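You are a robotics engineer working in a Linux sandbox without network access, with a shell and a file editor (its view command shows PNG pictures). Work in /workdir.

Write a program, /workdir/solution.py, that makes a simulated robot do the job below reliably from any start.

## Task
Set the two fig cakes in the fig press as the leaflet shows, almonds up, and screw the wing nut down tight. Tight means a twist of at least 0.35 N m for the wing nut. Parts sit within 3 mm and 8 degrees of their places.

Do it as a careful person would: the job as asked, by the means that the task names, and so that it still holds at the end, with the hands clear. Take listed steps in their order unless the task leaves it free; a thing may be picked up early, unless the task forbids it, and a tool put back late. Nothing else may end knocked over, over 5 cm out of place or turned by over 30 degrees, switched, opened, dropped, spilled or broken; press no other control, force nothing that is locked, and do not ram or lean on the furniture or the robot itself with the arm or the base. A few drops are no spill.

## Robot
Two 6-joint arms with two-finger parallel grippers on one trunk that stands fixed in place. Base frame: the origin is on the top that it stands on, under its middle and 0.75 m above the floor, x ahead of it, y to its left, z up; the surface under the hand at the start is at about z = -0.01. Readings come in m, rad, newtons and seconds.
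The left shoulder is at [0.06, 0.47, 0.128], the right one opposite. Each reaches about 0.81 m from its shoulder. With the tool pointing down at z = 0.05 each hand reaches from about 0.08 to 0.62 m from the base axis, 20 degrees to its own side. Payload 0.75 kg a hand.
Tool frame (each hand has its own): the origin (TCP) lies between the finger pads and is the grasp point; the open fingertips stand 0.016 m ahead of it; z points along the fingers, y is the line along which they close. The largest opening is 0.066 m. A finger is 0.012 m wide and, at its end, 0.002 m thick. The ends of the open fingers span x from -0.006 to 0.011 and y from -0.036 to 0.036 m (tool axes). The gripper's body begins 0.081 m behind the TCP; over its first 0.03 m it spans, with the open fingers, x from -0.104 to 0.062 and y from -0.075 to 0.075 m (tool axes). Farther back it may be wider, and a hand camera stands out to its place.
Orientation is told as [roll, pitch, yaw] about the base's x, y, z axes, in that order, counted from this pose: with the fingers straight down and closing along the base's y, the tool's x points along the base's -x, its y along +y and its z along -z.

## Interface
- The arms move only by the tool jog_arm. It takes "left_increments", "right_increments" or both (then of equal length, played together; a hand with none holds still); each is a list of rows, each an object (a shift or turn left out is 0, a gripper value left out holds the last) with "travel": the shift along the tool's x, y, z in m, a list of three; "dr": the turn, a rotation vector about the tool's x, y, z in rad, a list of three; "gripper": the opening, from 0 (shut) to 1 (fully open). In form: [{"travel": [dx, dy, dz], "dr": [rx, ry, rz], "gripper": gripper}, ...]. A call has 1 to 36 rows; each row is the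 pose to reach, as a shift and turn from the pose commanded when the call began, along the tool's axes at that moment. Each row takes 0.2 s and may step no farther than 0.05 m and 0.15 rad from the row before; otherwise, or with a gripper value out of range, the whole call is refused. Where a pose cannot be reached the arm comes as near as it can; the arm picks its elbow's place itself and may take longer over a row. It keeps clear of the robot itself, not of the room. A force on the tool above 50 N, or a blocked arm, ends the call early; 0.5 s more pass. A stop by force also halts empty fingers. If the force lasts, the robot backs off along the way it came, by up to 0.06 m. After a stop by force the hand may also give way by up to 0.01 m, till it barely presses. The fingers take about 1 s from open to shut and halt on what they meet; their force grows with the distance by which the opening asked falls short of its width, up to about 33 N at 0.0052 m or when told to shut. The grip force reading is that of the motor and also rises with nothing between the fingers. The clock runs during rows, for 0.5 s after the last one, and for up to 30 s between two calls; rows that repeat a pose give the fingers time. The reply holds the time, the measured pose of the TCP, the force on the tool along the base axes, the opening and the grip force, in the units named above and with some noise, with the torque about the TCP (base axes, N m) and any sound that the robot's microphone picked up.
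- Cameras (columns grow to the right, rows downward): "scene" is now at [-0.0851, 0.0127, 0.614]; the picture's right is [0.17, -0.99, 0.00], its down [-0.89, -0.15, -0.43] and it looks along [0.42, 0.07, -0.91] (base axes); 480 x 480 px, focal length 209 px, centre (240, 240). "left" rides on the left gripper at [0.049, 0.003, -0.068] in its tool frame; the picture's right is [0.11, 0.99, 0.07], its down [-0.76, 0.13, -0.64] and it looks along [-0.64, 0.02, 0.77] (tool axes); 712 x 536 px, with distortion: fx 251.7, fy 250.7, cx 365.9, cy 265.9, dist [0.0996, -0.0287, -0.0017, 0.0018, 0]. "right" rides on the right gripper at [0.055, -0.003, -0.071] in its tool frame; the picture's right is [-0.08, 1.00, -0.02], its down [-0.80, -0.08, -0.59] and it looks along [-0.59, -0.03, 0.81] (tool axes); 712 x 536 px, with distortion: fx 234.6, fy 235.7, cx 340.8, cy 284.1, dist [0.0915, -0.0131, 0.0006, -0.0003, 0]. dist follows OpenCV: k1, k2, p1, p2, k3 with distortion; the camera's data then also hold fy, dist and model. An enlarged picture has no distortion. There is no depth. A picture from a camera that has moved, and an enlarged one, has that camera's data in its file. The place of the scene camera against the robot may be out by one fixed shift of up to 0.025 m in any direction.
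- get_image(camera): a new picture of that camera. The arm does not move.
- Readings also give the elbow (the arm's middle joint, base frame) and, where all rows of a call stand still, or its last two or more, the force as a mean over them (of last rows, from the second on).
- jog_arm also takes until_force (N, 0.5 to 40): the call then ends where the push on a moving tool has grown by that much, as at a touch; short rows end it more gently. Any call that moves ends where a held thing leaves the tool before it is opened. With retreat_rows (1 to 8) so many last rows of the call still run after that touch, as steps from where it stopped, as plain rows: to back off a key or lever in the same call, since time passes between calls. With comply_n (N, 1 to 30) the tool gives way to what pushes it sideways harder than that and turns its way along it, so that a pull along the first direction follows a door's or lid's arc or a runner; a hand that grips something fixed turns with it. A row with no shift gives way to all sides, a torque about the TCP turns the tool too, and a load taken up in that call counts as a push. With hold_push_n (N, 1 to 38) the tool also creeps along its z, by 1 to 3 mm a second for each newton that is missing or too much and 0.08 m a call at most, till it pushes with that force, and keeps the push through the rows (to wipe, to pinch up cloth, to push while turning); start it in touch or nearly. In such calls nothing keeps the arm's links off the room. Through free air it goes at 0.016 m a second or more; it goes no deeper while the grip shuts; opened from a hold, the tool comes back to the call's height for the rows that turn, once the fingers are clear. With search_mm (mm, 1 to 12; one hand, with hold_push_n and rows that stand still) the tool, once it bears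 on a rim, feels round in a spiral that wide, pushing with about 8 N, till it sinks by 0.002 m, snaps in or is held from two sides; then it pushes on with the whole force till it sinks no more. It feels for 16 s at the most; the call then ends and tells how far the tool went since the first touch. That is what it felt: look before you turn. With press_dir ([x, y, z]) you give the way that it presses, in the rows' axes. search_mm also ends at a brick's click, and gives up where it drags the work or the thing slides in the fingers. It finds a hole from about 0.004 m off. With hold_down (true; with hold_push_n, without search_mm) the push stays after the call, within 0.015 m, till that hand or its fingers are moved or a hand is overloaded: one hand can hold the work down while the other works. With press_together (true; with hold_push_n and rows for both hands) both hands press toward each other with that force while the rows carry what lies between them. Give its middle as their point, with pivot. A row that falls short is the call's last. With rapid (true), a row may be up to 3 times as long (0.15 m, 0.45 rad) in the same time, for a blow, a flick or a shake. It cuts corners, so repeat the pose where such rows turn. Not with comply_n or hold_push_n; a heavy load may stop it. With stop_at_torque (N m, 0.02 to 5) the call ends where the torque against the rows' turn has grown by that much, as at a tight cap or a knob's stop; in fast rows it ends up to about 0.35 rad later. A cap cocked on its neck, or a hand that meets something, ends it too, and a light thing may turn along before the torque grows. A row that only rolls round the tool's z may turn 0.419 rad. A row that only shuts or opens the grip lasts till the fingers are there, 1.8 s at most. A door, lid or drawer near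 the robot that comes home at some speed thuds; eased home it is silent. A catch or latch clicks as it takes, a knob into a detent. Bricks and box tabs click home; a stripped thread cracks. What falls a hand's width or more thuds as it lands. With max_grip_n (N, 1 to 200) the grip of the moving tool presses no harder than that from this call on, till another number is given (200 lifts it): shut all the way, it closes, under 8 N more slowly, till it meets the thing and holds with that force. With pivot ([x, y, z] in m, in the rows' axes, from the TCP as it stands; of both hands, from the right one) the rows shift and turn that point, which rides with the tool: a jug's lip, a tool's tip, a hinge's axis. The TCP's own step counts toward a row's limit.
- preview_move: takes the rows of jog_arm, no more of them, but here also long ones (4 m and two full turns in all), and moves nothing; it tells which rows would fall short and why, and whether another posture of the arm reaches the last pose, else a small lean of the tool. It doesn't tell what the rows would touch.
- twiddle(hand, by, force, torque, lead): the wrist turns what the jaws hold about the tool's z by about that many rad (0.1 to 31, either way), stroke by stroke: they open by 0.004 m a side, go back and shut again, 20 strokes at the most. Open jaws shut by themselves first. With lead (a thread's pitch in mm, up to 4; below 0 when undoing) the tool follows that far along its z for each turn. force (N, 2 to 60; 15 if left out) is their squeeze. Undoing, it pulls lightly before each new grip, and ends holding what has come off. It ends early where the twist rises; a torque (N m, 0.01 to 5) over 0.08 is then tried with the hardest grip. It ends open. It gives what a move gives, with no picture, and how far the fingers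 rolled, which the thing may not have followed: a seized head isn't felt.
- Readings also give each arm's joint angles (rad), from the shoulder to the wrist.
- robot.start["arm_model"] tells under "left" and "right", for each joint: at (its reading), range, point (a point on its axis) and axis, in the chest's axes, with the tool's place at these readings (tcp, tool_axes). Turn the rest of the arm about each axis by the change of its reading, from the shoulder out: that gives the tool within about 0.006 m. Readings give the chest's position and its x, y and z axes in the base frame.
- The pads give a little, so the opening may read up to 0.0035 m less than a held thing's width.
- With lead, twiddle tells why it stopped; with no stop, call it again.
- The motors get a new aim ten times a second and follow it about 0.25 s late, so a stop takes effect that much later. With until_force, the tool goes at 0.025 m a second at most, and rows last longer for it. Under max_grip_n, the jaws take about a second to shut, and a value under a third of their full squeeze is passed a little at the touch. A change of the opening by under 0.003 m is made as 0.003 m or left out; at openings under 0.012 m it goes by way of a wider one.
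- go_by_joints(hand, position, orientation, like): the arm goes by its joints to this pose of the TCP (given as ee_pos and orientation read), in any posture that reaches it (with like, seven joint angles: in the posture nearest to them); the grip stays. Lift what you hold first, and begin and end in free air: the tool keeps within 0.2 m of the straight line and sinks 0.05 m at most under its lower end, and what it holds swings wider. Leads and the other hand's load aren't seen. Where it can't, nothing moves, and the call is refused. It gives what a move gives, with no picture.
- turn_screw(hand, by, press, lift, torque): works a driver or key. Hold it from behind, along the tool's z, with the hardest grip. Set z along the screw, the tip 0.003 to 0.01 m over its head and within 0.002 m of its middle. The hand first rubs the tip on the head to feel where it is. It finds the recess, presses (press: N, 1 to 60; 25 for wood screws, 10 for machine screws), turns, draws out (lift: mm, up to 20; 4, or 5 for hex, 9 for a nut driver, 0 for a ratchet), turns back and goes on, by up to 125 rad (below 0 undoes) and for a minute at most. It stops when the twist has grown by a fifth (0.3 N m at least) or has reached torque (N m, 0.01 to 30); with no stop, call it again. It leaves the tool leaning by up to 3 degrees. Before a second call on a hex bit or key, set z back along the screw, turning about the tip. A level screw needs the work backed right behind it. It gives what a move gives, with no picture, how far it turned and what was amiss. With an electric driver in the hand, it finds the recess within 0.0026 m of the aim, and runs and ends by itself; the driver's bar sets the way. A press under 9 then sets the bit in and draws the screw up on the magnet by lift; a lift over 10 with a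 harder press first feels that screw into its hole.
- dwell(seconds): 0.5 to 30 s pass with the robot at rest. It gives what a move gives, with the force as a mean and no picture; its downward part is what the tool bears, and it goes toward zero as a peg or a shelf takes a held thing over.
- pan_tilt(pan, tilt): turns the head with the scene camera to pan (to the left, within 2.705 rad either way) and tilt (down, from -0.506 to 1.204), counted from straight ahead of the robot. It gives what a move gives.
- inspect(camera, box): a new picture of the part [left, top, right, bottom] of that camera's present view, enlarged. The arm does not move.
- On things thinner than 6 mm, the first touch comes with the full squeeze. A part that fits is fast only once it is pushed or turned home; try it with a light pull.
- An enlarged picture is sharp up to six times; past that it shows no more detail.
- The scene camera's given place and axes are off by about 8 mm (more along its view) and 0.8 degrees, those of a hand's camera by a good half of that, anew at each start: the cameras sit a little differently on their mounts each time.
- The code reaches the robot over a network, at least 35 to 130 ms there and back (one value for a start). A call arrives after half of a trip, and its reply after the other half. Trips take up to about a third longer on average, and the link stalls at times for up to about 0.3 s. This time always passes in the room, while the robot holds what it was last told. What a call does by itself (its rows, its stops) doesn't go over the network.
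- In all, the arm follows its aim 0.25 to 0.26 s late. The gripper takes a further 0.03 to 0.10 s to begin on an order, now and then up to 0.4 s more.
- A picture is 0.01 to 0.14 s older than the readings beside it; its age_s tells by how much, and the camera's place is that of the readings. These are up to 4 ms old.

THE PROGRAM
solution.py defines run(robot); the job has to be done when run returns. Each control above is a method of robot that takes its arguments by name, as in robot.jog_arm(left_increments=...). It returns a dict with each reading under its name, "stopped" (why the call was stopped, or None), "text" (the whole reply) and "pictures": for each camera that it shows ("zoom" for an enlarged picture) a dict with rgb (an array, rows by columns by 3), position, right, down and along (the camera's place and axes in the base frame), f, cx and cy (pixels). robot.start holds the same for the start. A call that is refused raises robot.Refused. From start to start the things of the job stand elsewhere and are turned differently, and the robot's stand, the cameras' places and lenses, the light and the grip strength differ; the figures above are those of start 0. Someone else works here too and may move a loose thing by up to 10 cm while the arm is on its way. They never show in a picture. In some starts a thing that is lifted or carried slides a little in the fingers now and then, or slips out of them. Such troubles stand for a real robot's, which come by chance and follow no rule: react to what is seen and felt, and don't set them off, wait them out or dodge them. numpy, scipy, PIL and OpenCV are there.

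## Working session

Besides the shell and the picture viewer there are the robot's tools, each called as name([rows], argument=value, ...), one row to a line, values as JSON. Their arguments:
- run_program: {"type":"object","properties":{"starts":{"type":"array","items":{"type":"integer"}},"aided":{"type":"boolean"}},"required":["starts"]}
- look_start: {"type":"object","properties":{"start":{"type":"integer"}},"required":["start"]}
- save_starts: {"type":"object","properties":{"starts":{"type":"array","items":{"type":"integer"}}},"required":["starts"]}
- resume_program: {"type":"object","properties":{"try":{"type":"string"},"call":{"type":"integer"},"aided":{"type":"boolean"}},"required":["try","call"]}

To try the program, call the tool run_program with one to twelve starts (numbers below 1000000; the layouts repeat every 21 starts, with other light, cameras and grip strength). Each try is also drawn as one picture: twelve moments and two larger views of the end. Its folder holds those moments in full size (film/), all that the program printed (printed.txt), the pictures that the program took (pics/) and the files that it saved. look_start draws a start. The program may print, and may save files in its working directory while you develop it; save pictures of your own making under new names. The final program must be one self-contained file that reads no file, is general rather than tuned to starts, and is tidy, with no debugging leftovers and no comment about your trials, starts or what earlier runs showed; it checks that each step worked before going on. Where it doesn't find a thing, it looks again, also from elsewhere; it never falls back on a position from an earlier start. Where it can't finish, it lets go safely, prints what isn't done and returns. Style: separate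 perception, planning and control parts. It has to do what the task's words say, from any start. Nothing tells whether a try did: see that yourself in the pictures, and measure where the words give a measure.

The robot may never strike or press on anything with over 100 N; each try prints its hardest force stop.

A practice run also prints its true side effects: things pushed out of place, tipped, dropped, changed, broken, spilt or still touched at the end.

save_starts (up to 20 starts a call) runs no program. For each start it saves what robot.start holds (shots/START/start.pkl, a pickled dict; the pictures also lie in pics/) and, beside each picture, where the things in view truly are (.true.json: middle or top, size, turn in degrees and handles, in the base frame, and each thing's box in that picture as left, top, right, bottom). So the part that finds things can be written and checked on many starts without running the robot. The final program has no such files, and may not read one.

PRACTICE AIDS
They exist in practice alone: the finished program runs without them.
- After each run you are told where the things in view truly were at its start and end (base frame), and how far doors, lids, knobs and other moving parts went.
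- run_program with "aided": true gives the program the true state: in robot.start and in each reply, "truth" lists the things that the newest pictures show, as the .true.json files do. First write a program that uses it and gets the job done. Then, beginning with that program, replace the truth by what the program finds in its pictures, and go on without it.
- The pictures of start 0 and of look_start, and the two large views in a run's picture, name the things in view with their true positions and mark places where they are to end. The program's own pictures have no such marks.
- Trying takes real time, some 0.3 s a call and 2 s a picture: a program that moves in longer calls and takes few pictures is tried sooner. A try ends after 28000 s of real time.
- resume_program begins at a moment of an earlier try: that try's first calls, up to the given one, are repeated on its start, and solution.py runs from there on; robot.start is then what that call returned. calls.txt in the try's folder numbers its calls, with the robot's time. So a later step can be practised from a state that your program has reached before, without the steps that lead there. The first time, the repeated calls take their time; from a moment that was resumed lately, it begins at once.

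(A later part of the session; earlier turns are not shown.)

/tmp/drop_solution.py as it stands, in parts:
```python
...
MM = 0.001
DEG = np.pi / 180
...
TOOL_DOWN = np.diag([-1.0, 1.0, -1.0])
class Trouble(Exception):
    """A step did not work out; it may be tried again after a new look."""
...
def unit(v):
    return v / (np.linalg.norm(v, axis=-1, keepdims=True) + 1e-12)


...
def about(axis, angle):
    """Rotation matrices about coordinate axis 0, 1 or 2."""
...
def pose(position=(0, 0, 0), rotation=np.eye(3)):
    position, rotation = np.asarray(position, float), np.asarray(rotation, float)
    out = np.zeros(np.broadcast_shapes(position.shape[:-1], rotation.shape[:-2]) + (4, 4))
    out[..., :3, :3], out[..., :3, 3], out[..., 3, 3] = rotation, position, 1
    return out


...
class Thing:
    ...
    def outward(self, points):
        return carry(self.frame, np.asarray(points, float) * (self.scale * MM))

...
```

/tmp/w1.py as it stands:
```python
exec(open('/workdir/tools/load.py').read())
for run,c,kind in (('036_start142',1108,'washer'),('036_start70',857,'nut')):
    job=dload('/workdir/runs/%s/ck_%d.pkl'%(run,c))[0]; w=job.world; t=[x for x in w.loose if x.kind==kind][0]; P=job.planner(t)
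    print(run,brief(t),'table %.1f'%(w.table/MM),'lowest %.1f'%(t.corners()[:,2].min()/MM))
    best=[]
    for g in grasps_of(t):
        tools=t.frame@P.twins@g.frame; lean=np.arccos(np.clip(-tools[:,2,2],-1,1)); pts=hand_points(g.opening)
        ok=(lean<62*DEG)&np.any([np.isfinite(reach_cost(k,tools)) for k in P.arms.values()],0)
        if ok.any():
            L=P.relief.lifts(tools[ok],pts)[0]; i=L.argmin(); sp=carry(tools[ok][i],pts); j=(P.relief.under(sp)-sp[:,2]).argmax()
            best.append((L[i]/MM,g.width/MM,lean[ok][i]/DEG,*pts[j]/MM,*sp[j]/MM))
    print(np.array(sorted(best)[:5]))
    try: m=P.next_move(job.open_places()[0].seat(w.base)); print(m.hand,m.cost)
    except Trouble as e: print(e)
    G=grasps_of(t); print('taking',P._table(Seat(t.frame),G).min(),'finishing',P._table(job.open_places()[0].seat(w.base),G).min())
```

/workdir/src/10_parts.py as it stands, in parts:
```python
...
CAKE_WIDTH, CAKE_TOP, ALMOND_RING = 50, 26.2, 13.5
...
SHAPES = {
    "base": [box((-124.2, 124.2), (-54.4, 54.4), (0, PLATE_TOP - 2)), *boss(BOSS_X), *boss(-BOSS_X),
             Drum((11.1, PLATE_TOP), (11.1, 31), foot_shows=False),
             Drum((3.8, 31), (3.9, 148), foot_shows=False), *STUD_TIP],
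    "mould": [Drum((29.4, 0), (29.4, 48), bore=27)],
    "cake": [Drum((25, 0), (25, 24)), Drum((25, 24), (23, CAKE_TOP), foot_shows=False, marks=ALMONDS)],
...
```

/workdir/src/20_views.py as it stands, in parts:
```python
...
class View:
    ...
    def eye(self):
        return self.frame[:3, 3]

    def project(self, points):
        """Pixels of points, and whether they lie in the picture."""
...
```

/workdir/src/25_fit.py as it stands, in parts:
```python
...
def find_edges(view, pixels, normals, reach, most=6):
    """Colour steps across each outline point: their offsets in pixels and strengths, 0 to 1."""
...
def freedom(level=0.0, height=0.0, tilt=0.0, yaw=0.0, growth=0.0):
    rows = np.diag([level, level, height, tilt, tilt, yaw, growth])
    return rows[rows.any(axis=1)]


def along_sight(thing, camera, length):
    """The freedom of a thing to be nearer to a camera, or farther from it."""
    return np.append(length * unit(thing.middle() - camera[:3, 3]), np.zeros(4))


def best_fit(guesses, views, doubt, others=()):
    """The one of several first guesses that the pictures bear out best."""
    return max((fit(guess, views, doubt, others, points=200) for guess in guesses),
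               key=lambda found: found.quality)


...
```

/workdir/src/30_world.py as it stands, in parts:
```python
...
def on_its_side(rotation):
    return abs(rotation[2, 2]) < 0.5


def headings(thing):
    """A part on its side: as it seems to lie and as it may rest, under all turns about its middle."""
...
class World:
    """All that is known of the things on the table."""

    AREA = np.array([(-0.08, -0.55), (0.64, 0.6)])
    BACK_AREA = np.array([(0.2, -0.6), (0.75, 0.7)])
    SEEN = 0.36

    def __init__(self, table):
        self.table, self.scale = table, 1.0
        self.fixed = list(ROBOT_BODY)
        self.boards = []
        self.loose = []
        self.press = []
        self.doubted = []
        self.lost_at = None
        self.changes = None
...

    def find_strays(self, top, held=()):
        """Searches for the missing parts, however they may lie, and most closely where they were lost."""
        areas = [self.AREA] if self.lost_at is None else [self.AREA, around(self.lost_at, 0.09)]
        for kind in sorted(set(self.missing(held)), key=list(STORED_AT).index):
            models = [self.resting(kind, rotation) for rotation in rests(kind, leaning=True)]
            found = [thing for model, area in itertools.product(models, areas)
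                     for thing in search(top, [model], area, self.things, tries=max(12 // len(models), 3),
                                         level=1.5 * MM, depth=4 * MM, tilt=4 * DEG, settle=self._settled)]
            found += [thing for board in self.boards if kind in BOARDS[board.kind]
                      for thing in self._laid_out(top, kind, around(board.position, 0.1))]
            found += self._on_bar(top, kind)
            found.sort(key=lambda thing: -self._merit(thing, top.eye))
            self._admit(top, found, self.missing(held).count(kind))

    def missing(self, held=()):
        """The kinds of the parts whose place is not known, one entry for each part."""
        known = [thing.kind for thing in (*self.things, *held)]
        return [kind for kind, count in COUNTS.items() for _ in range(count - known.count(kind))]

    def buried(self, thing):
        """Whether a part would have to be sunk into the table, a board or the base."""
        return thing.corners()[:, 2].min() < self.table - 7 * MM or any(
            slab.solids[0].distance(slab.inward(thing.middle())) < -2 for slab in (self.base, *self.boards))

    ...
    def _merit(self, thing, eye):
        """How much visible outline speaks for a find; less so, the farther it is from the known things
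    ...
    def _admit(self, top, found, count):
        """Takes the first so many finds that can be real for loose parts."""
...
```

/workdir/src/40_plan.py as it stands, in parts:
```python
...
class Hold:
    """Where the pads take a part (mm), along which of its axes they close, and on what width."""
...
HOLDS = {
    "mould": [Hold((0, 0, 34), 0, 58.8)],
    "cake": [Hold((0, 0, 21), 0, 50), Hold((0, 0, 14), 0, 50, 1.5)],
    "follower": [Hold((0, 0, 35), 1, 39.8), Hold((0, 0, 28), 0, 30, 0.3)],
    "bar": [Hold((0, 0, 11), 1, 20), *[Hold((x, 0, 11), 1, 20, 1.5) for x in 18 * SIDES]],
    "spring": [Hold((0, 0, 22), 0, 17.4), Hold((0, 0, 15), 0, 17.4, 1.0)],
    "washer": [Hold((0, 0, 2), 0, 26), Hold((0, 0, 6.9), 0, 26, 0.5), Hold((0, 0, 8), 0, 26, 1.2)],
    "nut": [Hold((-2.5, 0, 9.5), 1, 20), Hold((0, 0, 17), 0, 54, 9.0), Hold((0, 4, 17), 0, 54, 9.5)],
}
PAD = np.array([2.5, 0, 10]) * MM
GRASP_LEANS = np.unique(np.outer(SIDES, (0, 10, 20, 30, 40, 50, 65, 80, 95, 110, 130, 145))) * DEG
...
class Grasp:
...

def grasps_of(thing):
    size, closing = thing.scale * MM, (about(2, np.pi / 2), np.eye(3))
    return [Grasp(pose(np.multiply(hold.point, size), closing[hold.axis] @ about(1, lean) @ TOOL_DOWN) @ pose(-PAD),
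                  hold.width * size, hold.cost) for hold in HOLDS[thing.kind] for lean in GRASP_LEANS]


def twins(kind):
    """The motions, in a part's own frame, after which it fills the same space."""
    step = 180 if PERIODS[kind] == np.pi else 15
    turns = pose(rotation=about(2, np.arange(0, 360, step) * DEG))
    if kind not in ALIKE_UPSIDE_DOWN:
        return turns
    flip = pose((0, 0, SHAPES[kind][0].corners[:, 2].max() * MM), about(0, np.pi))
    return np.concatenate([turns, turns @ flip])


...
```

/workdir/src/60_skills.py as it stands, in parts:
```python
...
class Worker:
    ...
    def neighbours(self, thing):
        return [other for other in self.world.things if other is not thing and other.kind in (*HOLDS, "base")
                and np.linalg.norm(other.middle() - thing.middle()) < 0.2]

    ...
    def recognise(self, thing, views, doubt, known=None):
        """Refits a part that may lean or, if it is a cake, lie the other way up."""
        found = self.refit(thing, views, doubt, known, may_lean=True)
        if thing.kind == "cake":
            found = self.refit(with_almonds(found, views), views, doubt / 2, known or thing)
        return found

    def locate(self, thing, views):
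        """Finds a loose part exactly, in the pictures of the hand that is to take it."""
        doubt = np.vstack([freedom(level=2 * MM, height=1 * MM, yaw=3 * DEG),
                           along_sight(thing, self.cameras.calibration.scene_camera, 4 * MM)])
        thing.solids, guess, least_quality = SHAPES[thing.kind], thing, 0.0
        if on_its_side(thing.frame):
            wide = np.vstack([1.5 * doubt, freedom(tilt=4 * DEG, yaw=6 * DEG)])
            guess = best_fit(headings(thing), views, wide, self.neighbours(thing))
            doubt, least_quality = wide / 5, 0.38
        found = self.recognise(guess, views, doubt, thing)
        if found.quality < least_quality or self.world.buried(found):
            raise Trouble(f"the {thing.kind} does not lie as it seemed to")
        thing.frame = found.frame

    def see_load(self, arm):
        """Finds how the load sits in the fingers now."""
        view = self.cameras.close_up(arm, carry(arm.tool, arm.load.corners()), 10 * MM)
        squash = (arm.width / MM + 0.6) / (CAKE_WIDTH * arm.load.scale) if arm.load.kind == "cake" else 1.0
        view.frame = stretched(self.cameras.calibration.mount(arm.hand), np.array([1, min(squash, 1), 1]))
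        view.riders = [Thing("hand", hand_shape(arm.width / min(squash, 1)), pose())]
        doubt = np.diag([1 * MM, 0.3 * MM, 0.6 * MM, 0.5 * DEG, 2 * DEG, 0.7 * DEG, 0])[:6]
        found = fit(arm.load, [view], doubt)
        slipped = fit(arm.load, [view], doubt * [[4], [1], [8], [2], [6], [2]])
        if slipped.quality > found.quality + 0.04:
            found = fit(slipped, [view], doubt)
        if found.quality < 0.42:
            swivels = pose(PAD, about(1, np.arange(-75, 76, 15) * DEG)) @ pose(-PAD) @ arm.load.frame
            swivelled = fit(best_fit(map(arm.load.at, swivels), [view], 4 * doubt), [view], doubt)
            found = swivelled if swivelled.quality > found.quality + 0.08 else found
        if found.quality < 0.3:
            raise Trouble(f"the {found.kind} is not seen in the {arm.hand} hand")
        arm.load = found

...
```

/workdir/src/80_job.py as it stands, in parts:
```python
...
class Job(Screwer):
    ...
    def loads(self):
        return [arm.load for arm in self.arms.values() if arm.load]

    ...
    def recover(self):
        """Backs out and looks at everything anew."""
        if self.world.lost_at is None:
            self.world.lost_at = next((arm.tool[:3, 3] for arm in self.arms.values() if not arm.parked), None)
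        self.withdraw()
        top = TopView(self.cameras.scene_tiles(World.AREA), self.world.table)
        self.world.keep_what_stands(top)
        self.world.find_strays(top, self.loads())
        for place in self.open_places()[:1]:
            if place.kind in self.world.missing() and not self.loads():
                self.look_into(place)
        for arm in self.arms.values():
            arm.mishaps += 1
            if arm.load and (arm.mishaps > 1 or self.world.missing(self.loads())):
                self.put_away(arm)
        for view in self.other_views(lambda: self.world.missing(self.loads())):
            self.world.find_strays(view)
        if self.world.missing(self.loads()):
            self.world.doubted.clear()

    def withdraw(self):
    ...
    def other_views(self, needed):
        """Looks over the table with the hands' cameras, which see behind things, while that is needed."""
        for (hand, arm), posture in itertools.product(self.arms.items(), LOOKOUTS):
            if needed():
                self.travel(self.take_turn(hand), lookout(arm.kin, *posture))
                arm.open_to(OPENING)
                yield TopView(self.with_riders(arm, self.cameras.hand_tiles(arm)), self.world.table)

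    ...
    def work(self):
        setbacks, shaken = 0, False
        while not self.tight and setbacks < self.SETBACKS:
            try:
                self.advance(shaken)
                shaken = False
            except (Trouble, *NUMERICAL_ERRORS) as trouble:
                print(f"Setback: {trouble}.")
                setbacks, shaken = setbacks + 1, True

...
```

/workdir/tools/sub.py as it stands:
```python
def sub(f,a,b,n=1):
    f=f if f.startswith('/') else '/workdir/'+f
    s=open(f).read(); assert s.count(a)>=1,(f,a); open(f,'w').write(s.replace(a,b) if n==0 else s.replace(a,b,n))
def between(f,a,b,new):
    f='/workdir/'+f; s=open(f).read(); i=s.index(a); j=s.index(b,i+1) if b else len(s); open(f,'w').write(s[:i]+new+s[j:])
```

View /workdir/runs/036_start82/f105.jpg

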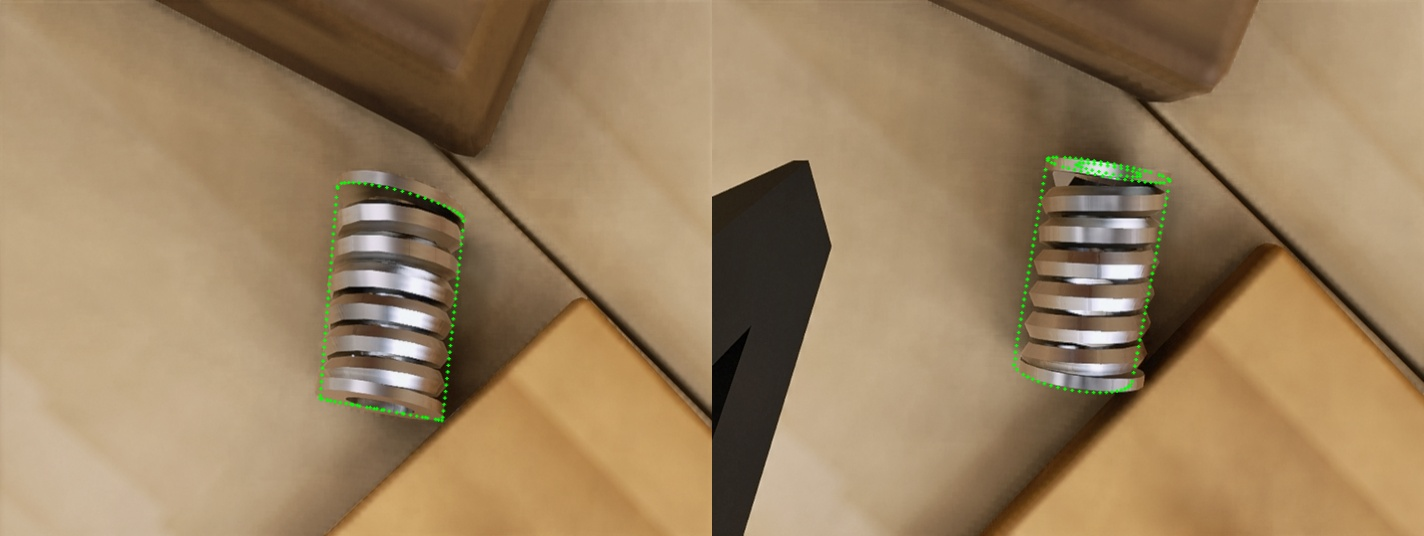

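```bash
cd /workdir && cat src/25_fit.py && sed -n 1,154p src/05_solids.py
```

```text
# ======================================================================================
# Perception: fitting a shape to the edges in pictures
# ======================================================================================

def find_edges(view, pixels, normals, reach, most=6):
    """Colour steps across each outline point: their offsets in pixels and strengths, 0 to 1."""
    offsets = np.arange(-int(reach) - 2, int(reach) + 3)
    spots = (pixels[:, None] + offsets[:, None] * normals[:, None]).astype(np.float32)
    dx, dy = [cv2.remap(slope, spots, None, cv2.INTER_LINEAR) for slope in slopes_of(view)]
    nx, ny = normals[:, 0, None, None], normals[:, 1, None, None]
    across = np.linalg.norm(dx * nx + dy * ny, axis=-1)
    along = np.linalg.norm(dy * nx - dx * ny, axis=-1)[:, 1:-1]
    before, here, after = across[:, :-2], across[:, 1:-1], across[:, 2:]
    step = np.maximum(here - 1.5 * along, 0) * (here > before) * (here >= after)
    places = offsets[1:-1] + np.clip(0.5 * (before - after) / (before - 2 * here + after - 1e-9), -1, 1)
    best = np.argsort(-step, axis=1)[:, :most]
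    step = np.take_along_axis(step, best, axis=1)
    return np.take_along_axis(places, best, axis=1), step / (step + 0.015)


def outline_evidence(thing, view, others, reach, spacing):
    """For each outline point in sight: how it moves with the thing, and the edges found near it.

    Moves are a shift, a turn and a growth about the thing's middle. Offsets are in m.
    """
    points, tangents = thing.outline(view.eye, spacing)
    seen = view.project(points)[1]
    for other in others:
        seen &= ~other.hides(points, view.eye)
    for rider in view.riders:
        seen &= ~rider.hides(points, view.eye, 0.8)
    points, tangents = points[seen], tangents[seen]
    if len(points) < 4:
        return None
    pixels = view.project(points)[0]
    flow = (view.project(points[:, None] + 1e-5 * np.eye(3))[0] - pixels[:, None]) / 1e-5
    normals = unit(np.einsum("ni,nij->nj", tangents, flow))[:, ::-1] * (1, -1)
    push = np.einsum("nij,nj->ni", flow, normals)
    pixel = 1 / np.linalg.norm(push, axis=1)
    push, arms = unit(push), points - thing.middle()
    moves = np.column_stack([push, np.cross(arms, push), np.sum(arms * push, axis=1)])
    places, strengths = find_edges(view, pixels, normals, max(reach / np.median(pixel), 3))
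    return moves, places * pixel[:, None], strengths, pixel


def moved(thing, step):
    middle = thing.middle()
    rotation, growth = turn(step[3:6]), 1 + step[6]
    position = middle + step[:3] + growth * rotation @ (thing.position - middle)
    return replace(thing, frame=pose(position, rotation @ thing.frame[:3, :3]),
                   scale=thing.scale * growth)


def best_random_step(moves, places, strengths, home, width, tolerance, rng):
    """Searches, with shrinking random steps, for the step that lays most points on edges."""
    best = np.zeros(moves.shape[1])
    span = np.abs(places).max() + 3 * tolerance
    marks = np.linspace(-span, span, 161)
    for shrink, count in ((1.0, 3000), (0.45, 800), (0.2, 800), (0.1, 400)):
        blurred = tolerance * (0.4 + 1.2 * shrink)
        table = np.max(strengths[..., None] * np.exp(
            -0.5 * ((places[..., None] - marks) / blurred) ** 2), axis=1)
        steps = np.vstack([best, best + width * shrink * rng.normal(size=(count, len(best)))])
        slots = np.clip((steps @ moves.T + span) * (80 / span) + 0.5, 0, 160).astype(int)
        scores = table[np.arange(len(table)), slots].mean(axis=1)
        best = steps[np.argmax(scores - 0.002 * np.sum((steps - home) ** 2, axis=1))]
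    return best


def fit(thing, views, freedom, others=(), points=350, in_sight=0.15):
    """Moves a thing until its outline lies on the pictures' edges.

    Each row of freedom is a likely error of the first guess: a shift, a turn and a growth.
    The quality of the result is the share of its outline that edges bear out.
    """
    rng = np.random.default_rng(0)
    others = [other for other in others if other is not thing]
    spacing = max(len(thing.outline(views[0].eye, 2.0)[0]) * 2.0 / points, 0.5)
    points = len(thing.outline(views[0].eye, spacing)[0])
    doubt = np.linalg.norm(freedom * ([1] * 3 + [0.7 * thing.radius()] * 4), axis=1).max()
    gone, quality = np.zeros(len(freedom)), 0.0
    for width in (1.0, 0.35, 0.12, 0.0, 0.0):
        found = [outline_evidence(thing, view, others, 3 * width * doubt + 1.2 * MM, spacing)
                 for view in views]
        if not any(found):
            return replace(thing, quality=0.0)
        moves, places, strengths, pixel = joined([part for part in found if part])
        moves, step = moves @ freedom.T, np.zeros(len(freedom))
        fine = np.hypot(0.6 * pixel, 0.15 * MM)
        if width:
            tolerance = max(0.3 * width * doubt, np.median(fine))
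            step = best_random_step(moves, places, strengths, -gone, width, tolerance, rng)
        for loose in (2.0, 1.5, 1.0, 1.0) if width < 0.2 else ():
            misses = places - (moves @ step)[:, None]
            support = strengths * np.exp(-0.5 * (misses / (loose * fine[:, None])) ** 2)
            miss = np.take_along_axis(misses, support.argmax(axis=1)[:, None], axis=1)[:, 0]
            weighted = moves.T * support.max(axis=1) / fine ** 2 * 0.3
            step = step + np.linalg.solve(weighted @ moves + np.eye(len(step)),
                                          weighted @ miss - gone - step)
            quality = support.max(axis=1).sum() / max(len(miss), in_sight * points)
        thing, gone = moved(thing, step @ freedom), gone + step
    return replace(thing, quality=quality)


def freedom(level=0.0, height=0.0, tilt=0.0, yaw=0.0, growth=0.0):
    rows = np.diag([level, level, height, tilt, tilt, yaw, growth])
    return rows[rows.any(axis=1)]


def along_sight(thing, camera, length):
    """The freedom of a thing to be nearer to a camera, or farther from it."""
    return np.append(length * unit(thing.middle() - camera[:3, 3]), np.zeros(4))


def best_fit(guesses, views, doubt, others=()):
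    """The one of several first guesses that the pictures bear out best."""
    return max((fit(guess, views, doubt, others, points=200) for guess in guesses),
               key=lambda found: found.quality)


def with_almonds(cake, views):
    """The cake, turned end for end and about its axis so that its almonds lie as they are seen."""
    ends = [cake, cake.at(cake.frame @ pose(CAKE_TOP * cake.scale * MM * UP, about(0, np.pi)))]
    near, view = max(itertools.product(ends, views),
                     key=lambda pair: pair[0].frame[:3, 2] @ unit(pair[1].eye - cake.middle()))
    angles = np.arange(0, 360, 6) * DEG
    colours = view.sample(near.outward(about(2, angles) @ (ALMOND_RING, 0, CAKE_TOP))[None])[0][0]
    wave = np.mean(np.log(colours + 10.0).mean(axis=-1) * np.exp(5j * angles))
    if abs(wave) < 0.05:
        return ends[near is cake]
    return near.at(near.frame @ pose(rotation=about(2, np.angle(wave) / 5)))


class Prism:
    """A convex solid between two polygons with matching corners; marks are lines drawn on it."""

    bore = None

    def __init__(self, first, second, marks=()):
        first, second = np.asarray(first, float), np.asarray(second, float)
        self.marks = list(marks)
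        self.corners = np.vstack([first, second])
        self.middle = self.corners.mean(axis=0)
        ahead = np.roll(np.arange(len(first)), -1)
        caps = [np.cross(cap, cap[ahead]).sum(axis=0) for cap in (first, second)]
        normals = unit(np.vstack([np.cross(first[ahead] - first, second - first)] + caps))
        anchors = np.vstack([first, first[0], second[0]])
        normals *= np.sign(np.sum(normals * (anchors - self.middle), axis=1, keepdims=True))
        self.planes = normals, np.sum(normals * anchors, axis=1)
        self.lines = [*zip(first, first[ahead]), *zip(second, second[ahead]), *zip(first, second)]

    def moved(self, x, z):
        return Prism(*np.split(self.corners + (x, 0, z), 2), [np.add(mark, (x, 0, z)) for mark in self.marks])

    def edges(self, eye, spacing):
        """Points along the solid's edges, hidden ones too, and the edges' directions there."""
        return dotted(self.lines + self.marks, spacing)

    def distance(self, points):
        """About how far points are outside; below 0 inside."""
        outside = (points @ self.planes[0].T - self.planes[1]).max(axis=-1)
        return outside if self.bore is None else np.maximum(outside, -self.bore.distance(points))

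    def span(self, points, eye, swell):
        """The shares of the way from each point to the eye where it enters and leaves the solid."""
        gap = self.planes[1] + swell - points @ self.planes[0].T
        rate = (eye - points) @ self.planes[0].T + 1e-12
        share = gap / rate
        return np.where(rate < 0, share, 0).max(axis=1), np.where(rate > 0, share, 1).min(axis=1)

    def hides(self, points, eye, swell):
        """Whether the solid, swollen a little, stands between each point and the eye."""
        enter, leave = self.span(points, eye, swell)
        inside = leave - enter
        if self.bore is not None:
            first, last = self.bore.span(points, eye, -swell)
            inside -= np.maximum(np.minimum(leave, last) - np.maximum(enter, first), 0)
        return inside > 1e-5


class Drum(Prism):
    """An upright cylinder or cone, with or without a bore; low and high are (radius, height)."""

    def __init__(self, low, high, bore=0.0, x=0.0, foot_shows=True, marks=()):
        self.low, self.high, self.x = low, high, x
        self.bore_radius, self.foot_shows = bore, foot_shows
        super().__init__(self._ring(*low, 24)[0], self._ring(*high, 24)[0], marks)
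        self.rings = [high] + [low] * foot_shows
        if bore:
            self.bore = Drum((1.01 * bore, -999), (1.01 * bore, 999), x=x)
            self.rings += [(bore, height) for _, height in self.rings]

    def moved(self, x, z):
        return Drum(np.add(self.low, (0, z)), np.add(self.high, (0, z)), self.bore_radius, self.x + x,
                    self.foot_shows, [np.add(mark, (x, 0, z)) for mark in self.marks])

    def _ring(self, radius, height, count):
        axes = about(2, np.arange(count) * 2 * np.pi / count)
        return radius * axes[..., 0] + (self.x, 0, height), axes[..., 1]

    def edges(self, eye, spacing):
        parts = [self._ring(r, z, max(int(2 * np.pi * r / spacing), 8)) for r, z in self.rings]
        (r0, z0), (r1, z1) = self.low, self.high
        ratio = (r0 + (r1 - r0) * (eye[2] - z0) / (z1 - z0)) / np.hypot(eye[0] - self.x, eye[1])
        sides = about(2, np.arctan2(eye[1], eye[0] - self.x) + np.arccos(np.clip(ratio, -1, 1)) * SIDES)
        flanks = [(r0 * side + (self.x, 0, z0), r1 * side + (self.x, 0, z1)) for side in sides[..., 0]]
        return joined(parts + [dotted(flanks * int(abs(ratio) < 1) + self.marks, spacing)])


def joined(parts):
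    return tuple(np.concatenate(column) for column in zip(*parts))


def dotted(lines, spacing):
    """Evenly spaced points along a list of lines, and the lines' directions there."""
    starts, ends = np.reshape(lines, (-1, 2, 3)).swapaxes(0, 1)
    reached = np.cumsum(np.linalg.norm(ends - starts, axis=1))
    marks = np.arange(spacing / 2, reached.max(initial=0), spacing)
    line = np.searchsorted(reached, marks)
    directions = unit(ends - starts)[line]
    return ends[line] - directions * (reached[line] - marks)[:, None], directions


def loop(points):
    return list(zip(points, np.roll(points, -1, axis=0)))


def extruded(outline, axis, low, high, marks=()):
    """A polygon drawn out along a coordinate axis."""
    return Prism(*[np.insert(np.asarray(outline, float), axis, at, axis=1) for at in (low, high)], marks)


def box(x, y, z, marks=()):
    return extruded([(x[0], y[0]), (x[1], y[0]), (x[1], y[1]), (x[0], y[1])], 2, *z, marks)


@dataclass(eq=False)
class Thing:
    """A shape, which is a list of solids drawn in mm, at a pose and a scale."""

    kind: str
    solids: list
    frame: np.ndarray
    scale: float = 1.0
    quality: float = 0.0

    @property
    def position(self):
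        return self.frame[:3, 3]

    def at(self, frame):
        return replace(self, frame=frame)

    def outward(self, points):
        return carry(self.frame, np.asarray(points, float) * (self.scale * MM))

    def inward(self, points):
        return carry(inverse(self.frame), points) / (self.scale * MM)

    def corners(self):
        return self.outward(np.vstack([solid.corners for solid in self.solids]))

    def middle(self):
        corners = np.vstack([solid.corners for solid in self.solids])
        return self.outward((corners.min(axis=0) + corners.max(axis=0)) / 2)

    def radius(self):
        return np.linalg.norm(self.corners() - self.middle(), axis=1).max()

    def distance(self, points):
        local = self.inward(points)
        return np.min([solid.distance(local) for solid in self.solids], axis=0) * self.scale * MM

    def hides(self, points, eye, swell=-0.15):
        points, eye = self.inward(points), self.inward(eye)
        return np.any([solid.hides(points, eye, swell) for solid in self.solids], axis=0)

    def outline(self, eye, spacing):
        """The points of its edges that an eye sees, about spacing mm apart in its view, and their directions."""
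        points, tangents = joined([solid.edges(self.inward(eye), spacing) for solid in self.solids])
        rays, points = points - self.inward(eye), self.outward(points)
        seen = np.flatnonzero(~self.hides(points, eye))
        cells = np.round(unit(rays[seen]) * np.linalg.norm(rays.mean(axis=0)) / (0.7 * spacing))
        seen = seen[np.unique(cells @ (1, 1e4, 1e8), return_index=True)[1]]
        return points[seen], tangents[seen] @ self.frame[:3, :3].T
```

```bash
cd /workdir && for d in runs/02[0-9]_* runs/03[0-6]_*; do if grep -q "DROPS" $d/out.txt 2>/dev/null; then continue; fi; f=$d/out.txt; [ -f $f ] || f=$d/printed.txt; s=$(grep -h "Setback" $f | sed 's/Setback: //' | tr '\n' '|' | cut -c1-200); echo "$(basename $d) $(grep -c '^Done' $f) $s"; done
```

```text
020_start8 0 
021_start8 0 
022_start8 0 
023_start8 0 
024_start8 0 
025_start11 0 
025_start3 0 
025_start6 0 
025_start7 0 
026_start11 0 the nut is not where it was expected.|the nut is not where it was expected.|the nut is not where it was expected.|the nut is not where it was expected.|the nut is not where it was expected.|the nut is
026_start3 0 there is no way to move the spring.|there is no way to move the spring.|there is no way to move the spring.|there is no way to move the spring.|there is no way to move the spring.|there is no way to m
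026_start6 1 
026_start7 1 
027_start11 1 
027_start12 1 
027_start13 0 the left arm was stopped: it fell short.|the left arm was stopped: it fell short.|the left arm was stopped: it fell short.|the left arm was stopped: it fell short.|the left arm was stopped: it fell sh
027_start14 1 
027_start15 1 
027_start3 1 the mould is not where it was expected.|
028_start13 0 
029_start13 0 
030_start13 0 
030_start14 1 
030_start16 1 the cake slipped out of the right hand.|
030_start17 1 
030_start18 1 
030_start21 1 
030_start22 0 
030_start23 1 
030_start25 1 
030_start26 1 
030_start29 0 
030_start40 1 the base is not where it was expected.|
031_start10 0 there is no way to move the bar.|there is no way to move the bar.|there is no way to move the bar.|there is no way to move the bar.|there is no way to move the bar.|there is no way to move the bar.|th
031_start34 1 
031_start43 1 the nut is not where it was expected.|the nut is not where it was expected.|the nut is not where it was expected.|
031_start48 1 the nut slipped out of the right hand.|
031_start49 1 
031_start50 1 
031_start55 1 the fingers did not close on the bar.|
031_start61 0 the follower is not where it was expected.|there is no way to move the follower.|there is no way to move the follower.|there is no way to move the follower.|there is no way to move the follower.|there
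031_start9 1 
033_start105 1 
033_start107 1 the cake slid in the fingers.|the nut slipped out of the left hand.|
033_start108 1 
033_start110 1 
033_start113 1 the mould slipped out of the left hand.|the left arm was stopped: stopped in row 1 (left hand): the held thing left the tool; the commanded pose is now the measured one.|the follower is not where it w
033_start115 1 the bar is not where it was expected.|
033_start117 1 the fingers did not close on the follower.|
033_start123 1 
033_start124 1 
033_start20 1 the mould is not where it was expected.|
035_start211 1 
035_start213 1 the follower is not where it was expected.|
035_start215 1 
035_start217 1 there is no clear way for the arm.|
035_start219 1 
035_start222 1 
035_start224 1 the follower slid in the fingers.|
035_start226 1 
035_start228 1 
035_start230 1 the mould is not where it was expected.|the bar slipped out of the right hand.|
```

```bash
cd /workdir && cp -r src /tmp/src_pre037 && cat > /tmp/e1.py <<'EOF'
exec(open('/workdir/tools/sub.py').read())
between('src/60_skills.py', '    def locate(self, thing, views):', '    def see_load(self, arm):', '''    def recognise_lying(self, thing, views, doubt):
        """Refits a part on its side, which from afar may have seemed to head elsewhere."""
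        wide = np.vstack([1.5 * doubt, freedom(tilt=4 * DEG, yaw=6 * DEG)])
        found = self.recognise(best_fit(headings(thing), views, wide, self.neighbours(thing)), views, wide / 5, thing)
        if not (shows_coils(found, views) if thing.kind == "spring" else found.quality > 0.38):
            raise Trouble(f"the {thing.kind} does not lie as it seemed to")
        return found

    def locate(self, thing, views):
        """Finds a loose part exactly, in the pictures of the hand that is to take it.

        From afar, a spring on its side may also have seemed to stand.
        """
        doubt = np.vstack([freedom(level=2 * MM, height=1 * MM, yaw=3 * DEG),
                           along_sight(thing, self.cameras.calibration.scene_camera, 4 * MM)])
        thing.solids, lying = SHAPES[thing.kind], on_its_side(thing.frame)
        try:
            found = (self.recognise_lying if lying else self.recognise)(thing, views, doubt)
        except Trouble:
            if lying or thing.kind != "spring":
                raise
            found = self.recognise_lying(thing, views, doubt)
        if self.world.buried(found):
            raise Trouble(f"what seemed to be the {thing.kind} is not")
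        thing.frame = found.frame

''')
sub('src/25_fit.py', 'def with_almonds(cake, views):', '''def shows_coils(spring, views):
    """Whether a picture shows many strong edges across the axis of what is taken for a spring."""
    def sixth_strongest(view):
        first, last = view.project(spring.outward([(0, 0, 2), (0, 0, 28)]))[0]
        reach = max(np.linalg.norm(last - first) / 2, 3)
        return find_edges(view, (first + last)[None] / 2, unit(last - first)[None], reach)[1].min()

    return max(map(sixth_strongest, views)) > 0.5


def with_almonds(cake, views):''')
sub('src/40_plan.py', '''    "mould": [Hold((0, 0, 34), 0, 58.8)],
    "cake": [Hold((0, 0, 21), 0, 50), Hold((0, 0, 14), 0, 50, 1.5)],''', '''    "mould": [Hold((0, 0, 34), 0, 58.8), Hold((0, -27, 24), 2, 48, 6.0)],
    "cake": [Hold((0, 0, 21), 0, 50), Hold((0, 0, 14), 0, 50, 1.5), Hold((0, -8, 13), 2, CAKE_TOP, 6.0)],''')
sub('src/40_plan.py', '''Hold((0, 0, 15), 0, 17.4, 1.0)],''', '''Hold((0, 0, 15), 0, 17.4, 1.0), Hold((0, -3, 15), 2, 30, 6.0)],''')
sub('src/40_plan.py', '''Hold((0, 4, 17), 0, 54, 9.5)],''', '''Hold((0, 4, 17), 0, 54, 9.5),
            Hold((0, -3, 7.3), 2, 14.7, 6.0)],''')
between('src/40_plan.py', 'def grasps_of(thing):', 'def twins(kind):', '''def grasps_of(thing):
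    size, closing = thing.scale * MM, (about(2, np.pi / 2), np.eye(3), about(0, np.pi / 2))
    holds = [hold for hold in HOLDS[thing.kind] if hold.axis < 2 or on_its_side(thing.frame)]
    return [Grasp(pose(np.multiply(hold.point, size), closing[hold.axis] @ about(1, lean) @ TOOL_DOWN) @ pose(-PAD),
                  hold.width * size, hold.cost)
            for hold in holds for lean in GRASP_LEANS if hold.axis < 2 or abs(lean) < 35 * DEG]


''')
sub('src/30_world.py', 'def find_strays(self, top, held=()):', 'def find_strays(self, top, held=(), least_merit=0.0):')
sub('src/30_world.py', '''            found.sort(key=lambda thing: -self._merit(thing, top.eye))
            self._admit(top, found, self.missing(held).count(kind))''', '''            merits = {thing: self._merit(thing, top.eye) for thing in found}
            found = sorted((thing for thing in found if merits[thing] > least_merit), key=merits.get, reverse=True)
            self._admit(top, found, self.missing(held).count(kind))''')
sub('src/80_job.py', '''        self.world.find_strays(top, self.loads())
''', '''        self.world.find_strays(top, self.loads(), World.MERITS[0])
''')
sub('src/80_job.py', '''        for view in self.other_views(lambda: self.world.missing(self.loads())):
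            self.world.find_strays(view)
        if self.world.missing(self.loads()):
            self.world.doubted.clear()
''', '''        self.hunt([top])

    def hunt(self, tops):
        """Looks for missing parts from elsewhere, and only then takes less sure finds from all the views."""
        for view in self.other_views(lambda: self.world.missing(self.loads())):
            self.world.find_strays(view, self.loads(), World.MERITS[0])
            tops.append(view)
        for least_merit, top in itertools.product(World.MERITS[1:], tops):
            self.world.find_strays(top, self.loads(), least_merit)
        if self.world.missing(self.loads()):
            self.world.doubted.clear()
''')
sub('src/30_world.py', '''    SEEN = 0.36
''', '''    SEEN = 0.36
    MERITS = (0.75, 0.4, 0.0)
''')
EOF
python3 /tmp/e1.py && ./build.sh && python3 tools/lint.py; OMP_NUM_THREADS=1 python3 /tmp/w1.py; sed -n 1,140p src/20_views.py
```

```text
lines 2559 long []
036_start142 washer [418 239  -5] t3 q0.69 table -8.6 lowest -8.6
[[  7.1  28.   42.6  -1.3  21.7  16.  439.8 244.3  -1.4]
 [  8.   28.   32.6   8.6 -20.   16.  439.  242.2  -1.3]
 [  8.3  28.   32.6  -1.3  21.7  16.  439.5 244.7  -2.6]
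 [  8.3  28.   42.6  -1.3  21.7  16.  439.8 244.3  -2.6]
 [  8.4  28.   22.6   8.7 -21.7  16.  440.3 243.3  -2.7]]
there is no way to move the washer
taking inf finishing 0.5646406323533073
036_start70 nut [245 233   6] t95 q0.53 table -3.8 lowest -3.8
[[ -5.7  15.3   5.1   8.7  15.3  16.  236.3 226.8   2. ]
 [ -5.2  15.3  11.1  -1.3  15.3  16.  235.9 235.7   1.4]
 [ -4.8  15.3  20.5  -1.3  15.3  16.  236.  234.6   1.1]
 [ -4.7  15.3  11.3   8.7  15.3  16.  236.3 228.    1. ]
 [ -4.6  15.3  30.2  -1.3  15.3  16.  236.1 233.3   0.9]]
left 24.00901184646481
taking 3.426755970981378 finishing 1.0095223866582779
# ======================================================================================
# Perception: pictures and self-calibration
# ======================================================================================

class View:
    """A picture with its lens and its camera's pose (x right, y down, z along the view)."""

    def __init__(self, picture, frame=None):
        self.rgb = np.ascontiguousarray(picture["rgb"], dtype=np.uint8)
        self.size = np.array(self.rgb.shape[1::-1])
        self.focal = np.array([picture["f"], picture.get("fy", picture["f"])])
        self.centre = np.array([picture["cx"], picture["cy"]]) - 0.5
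        self.dist = np.array(picture.get("dist", np.zeros(5)), float)
        left, _, right = np.linalg.svd(np.stack([picture[k] for k in ("right", "down", "along")], 1))
        self.told = pose(picture["position"], left @ right)
        self.frame = self.told if frame is None else frame
        self.riders = []

    @property
    def eye(self):
        return self.frame[:3, 3]

    def project(self, points):
        """Pixels of points, and whether they lie in the picture."""
        local = (points - self.eye) @ self.frame[:3, :3]
        flat = local[..., :2] / np.maximum(local[..., 2:], 1e-3)
        seen = local[..., 2] > 0.01
        if self.dist.any():
            x, y = flat[..., 0], flat[..., 1]
            k1, k2, p1, p2 = self.dist[:4]
            rr = np.minimum(x * x + y * y, 2.6)
            seen &= rr < 2.6
            gain = 1 + rr * (k1 + k2 * rr)
            flat = np.stack([x * gain + 2 * p1 * x * y + p2 * (rr + 2 * x * x),
                             y * gain + 2 * p2 * x * y + p1 * (rr + 2 * y * y)], axis=-1)
        pixels = self.centre + self.focal * flat
        return pixels, seen & np.all((pixels > 1) & (pixels < self.size - 2), axis=-1)

    def sample(self, points):
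        """Colours at a grid of points, and where they are in the picture."""
        pixels, seen = self.project(points)
        return cv2.remap(self.rgb, pixels.astype(np.float32), None, cv2.INTER_LINEAR), seen


def stretched(camera, squash):
    """A camera's pose as seen from a squashed thing, were all space stretched to undo the squash."""
    return pose(camera[:3, 3] / squash, squash[:, None] * camera[:3, :3])


def meet_level(frame, rays, height):
    """Where rays, given in a camera's frame, meet a level plane."""
    rays = rays @ frame[:3, :3].T
    return frame[:3, 3] + rays * (height - frame[2, 3]) / rays[..., 2:]


def blur(image, sigma):
    return cv2.GaussianBlur(image, (0, 0), sigma)


def slopes(image, sigma):
    """How the colours change from pixel to pixel, to the right and downward."""
    light = blur(np.log(image.astype(np.float32) + 20), sigma)
    return [cv2.Sobel(light, -1, dx, 1 - dx, scale=1 / 8) for dx in (1, 0)]


@lru_cache(maxsize=4)
def slopes_of(view):
    return slopes(view.rgb, 1.0)


class TopView:
    """Pictures laid out on a level plane, one cell to the mm; rows run along x."""

    CORNER = np.array([-0.2, -0.65])
    SHAPE = (1000, 1400)
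    WAYS = 8

    def __init__(self, views, height):
        self.views, self.height, self.frame, self.eye = views, height, views[0].frame, views[0].eye
        self.rgb = np.zeros(self.SHAPE + (3,), np.uint8)
        self.source = np.zeros(self.SHAPE, np.uint8)
        cells = np.stack(np.indices(self.SHAPE, np.int16), axis=-1)
        for number, view in enumerate(views, 1):
            rows, columns = 10 * np.array(np.nonzero(view.project(self.points(cells[::10, ::10]))[1]))
            for row in range(max(rows.min() - 20, 0), min(rows.max() + 20, len(cells)), 100) if len(rows) else ():
                part = np.s_[row:row + 100, max(columns.min() - 20, 0):columns.max() + 20]
                colours, seen = view.sample(self.points(cells[part]))
                self.rgb[part][seen] = colours[seen]
                self.source[part][seen] = number

    def points(self, cells):
        level = np.full(cells.shape[:-1] + (1,), self.height)
        return np.concatenate([self.CORNER + MM * cells, level], axis=-1)

    def rays(self, cells):
        return carry(inverse(self.frame), self.points(cells))

    @cached_property
    def edges(self):
        """How strong an edge runs through each cell, and its direction; faint ones on seams are left out."""
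        cos = sin = 0
        for channel in cv2.split(self.rgb):
            dy, dx = slopes(channel, 0.8)
            cos, sin = cos + dy * dy - dx * dx, sin - 2 * dx * dy
        least, most = [operation(self.source, np.ones((7, 7))) for operation in (cv2.erode, cv2.dilate)]
        step = (least > 0) * np.maximum(np.hypot(cos, sin) ** 0.5 - np.float32(0.05) * (least < most), 0)
        return step / (step + 0.04), np.arctan2(sin, cos) / 2


def grain(rgb, usable):
    """The fine pattern of a picture, evened out in brightness and contrast."""
    weight = usable.astype(np.float32)
    light = np.log(rgb.astype(np.float32) + 10).mean(axis=-1)

    def mean(image, sigma):
        return blur(image * weight, sigma) / (blur(weight, sigma) + 1e-4)

    fine = mean(light, 0.9) - mean(light, 4)
    return weight * fine / np.sqrt(mean(fine * fine, 5) + 0.003 ** 2)


def match_patches(pattern, usable, reference, reach, half):
    """Finds patches of one pattern in another: their cells in both, and each match's sharpness."""
    margin = half + reach
    whole = cv2.blur(usable.astype(np.float32), (2 * half + 1,) * 2) > 0.9
    found = []
    for i, j in margin + 20 * np.argwhere(whole[margin:-margin:20, margin:-margin:20]):
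        fit = cv2.matchTemplate(reference[i - margin:i + margin + 1, j - margin:j + margin + 1],
                                pattern[i - half:i + half + 1, j - half:j + half + 1],
                                cv2.TM_CCOEFF_NORMED)
        a, b = np.unravel_index(fit.argmax(), fit.shape)
        if fit[a, b] < 0.3 or min(a, b) == 0 or max(a, b) == 2 * reach:
            continue
        c = fit[a - 1:a + 2, b - 1:b + 2].astype(float)
        mixed = (c[0, 2] + c[2, 0] - c[0, 0] - c[2, 2]) / 4
        bend = np.array([[2 * c[1, 1] - c[0, 1] - c[2, 1], mixed],
                         [mixed, 2 * c[1, 1] - c[1, 0] - c[1, 2]]])
        if np.linalg.eigvalsh(bend)[0] > 1e-3:
            peak = np.linalg.solve(bend, [(c[2, 1] - c[0, 1]) / 2, (c[1, 2] - c[1, 0]) / 2])
            found.append(((i, j), np.clip(peak, -1, 1) + (i + a - reach, j + b - reach),
```

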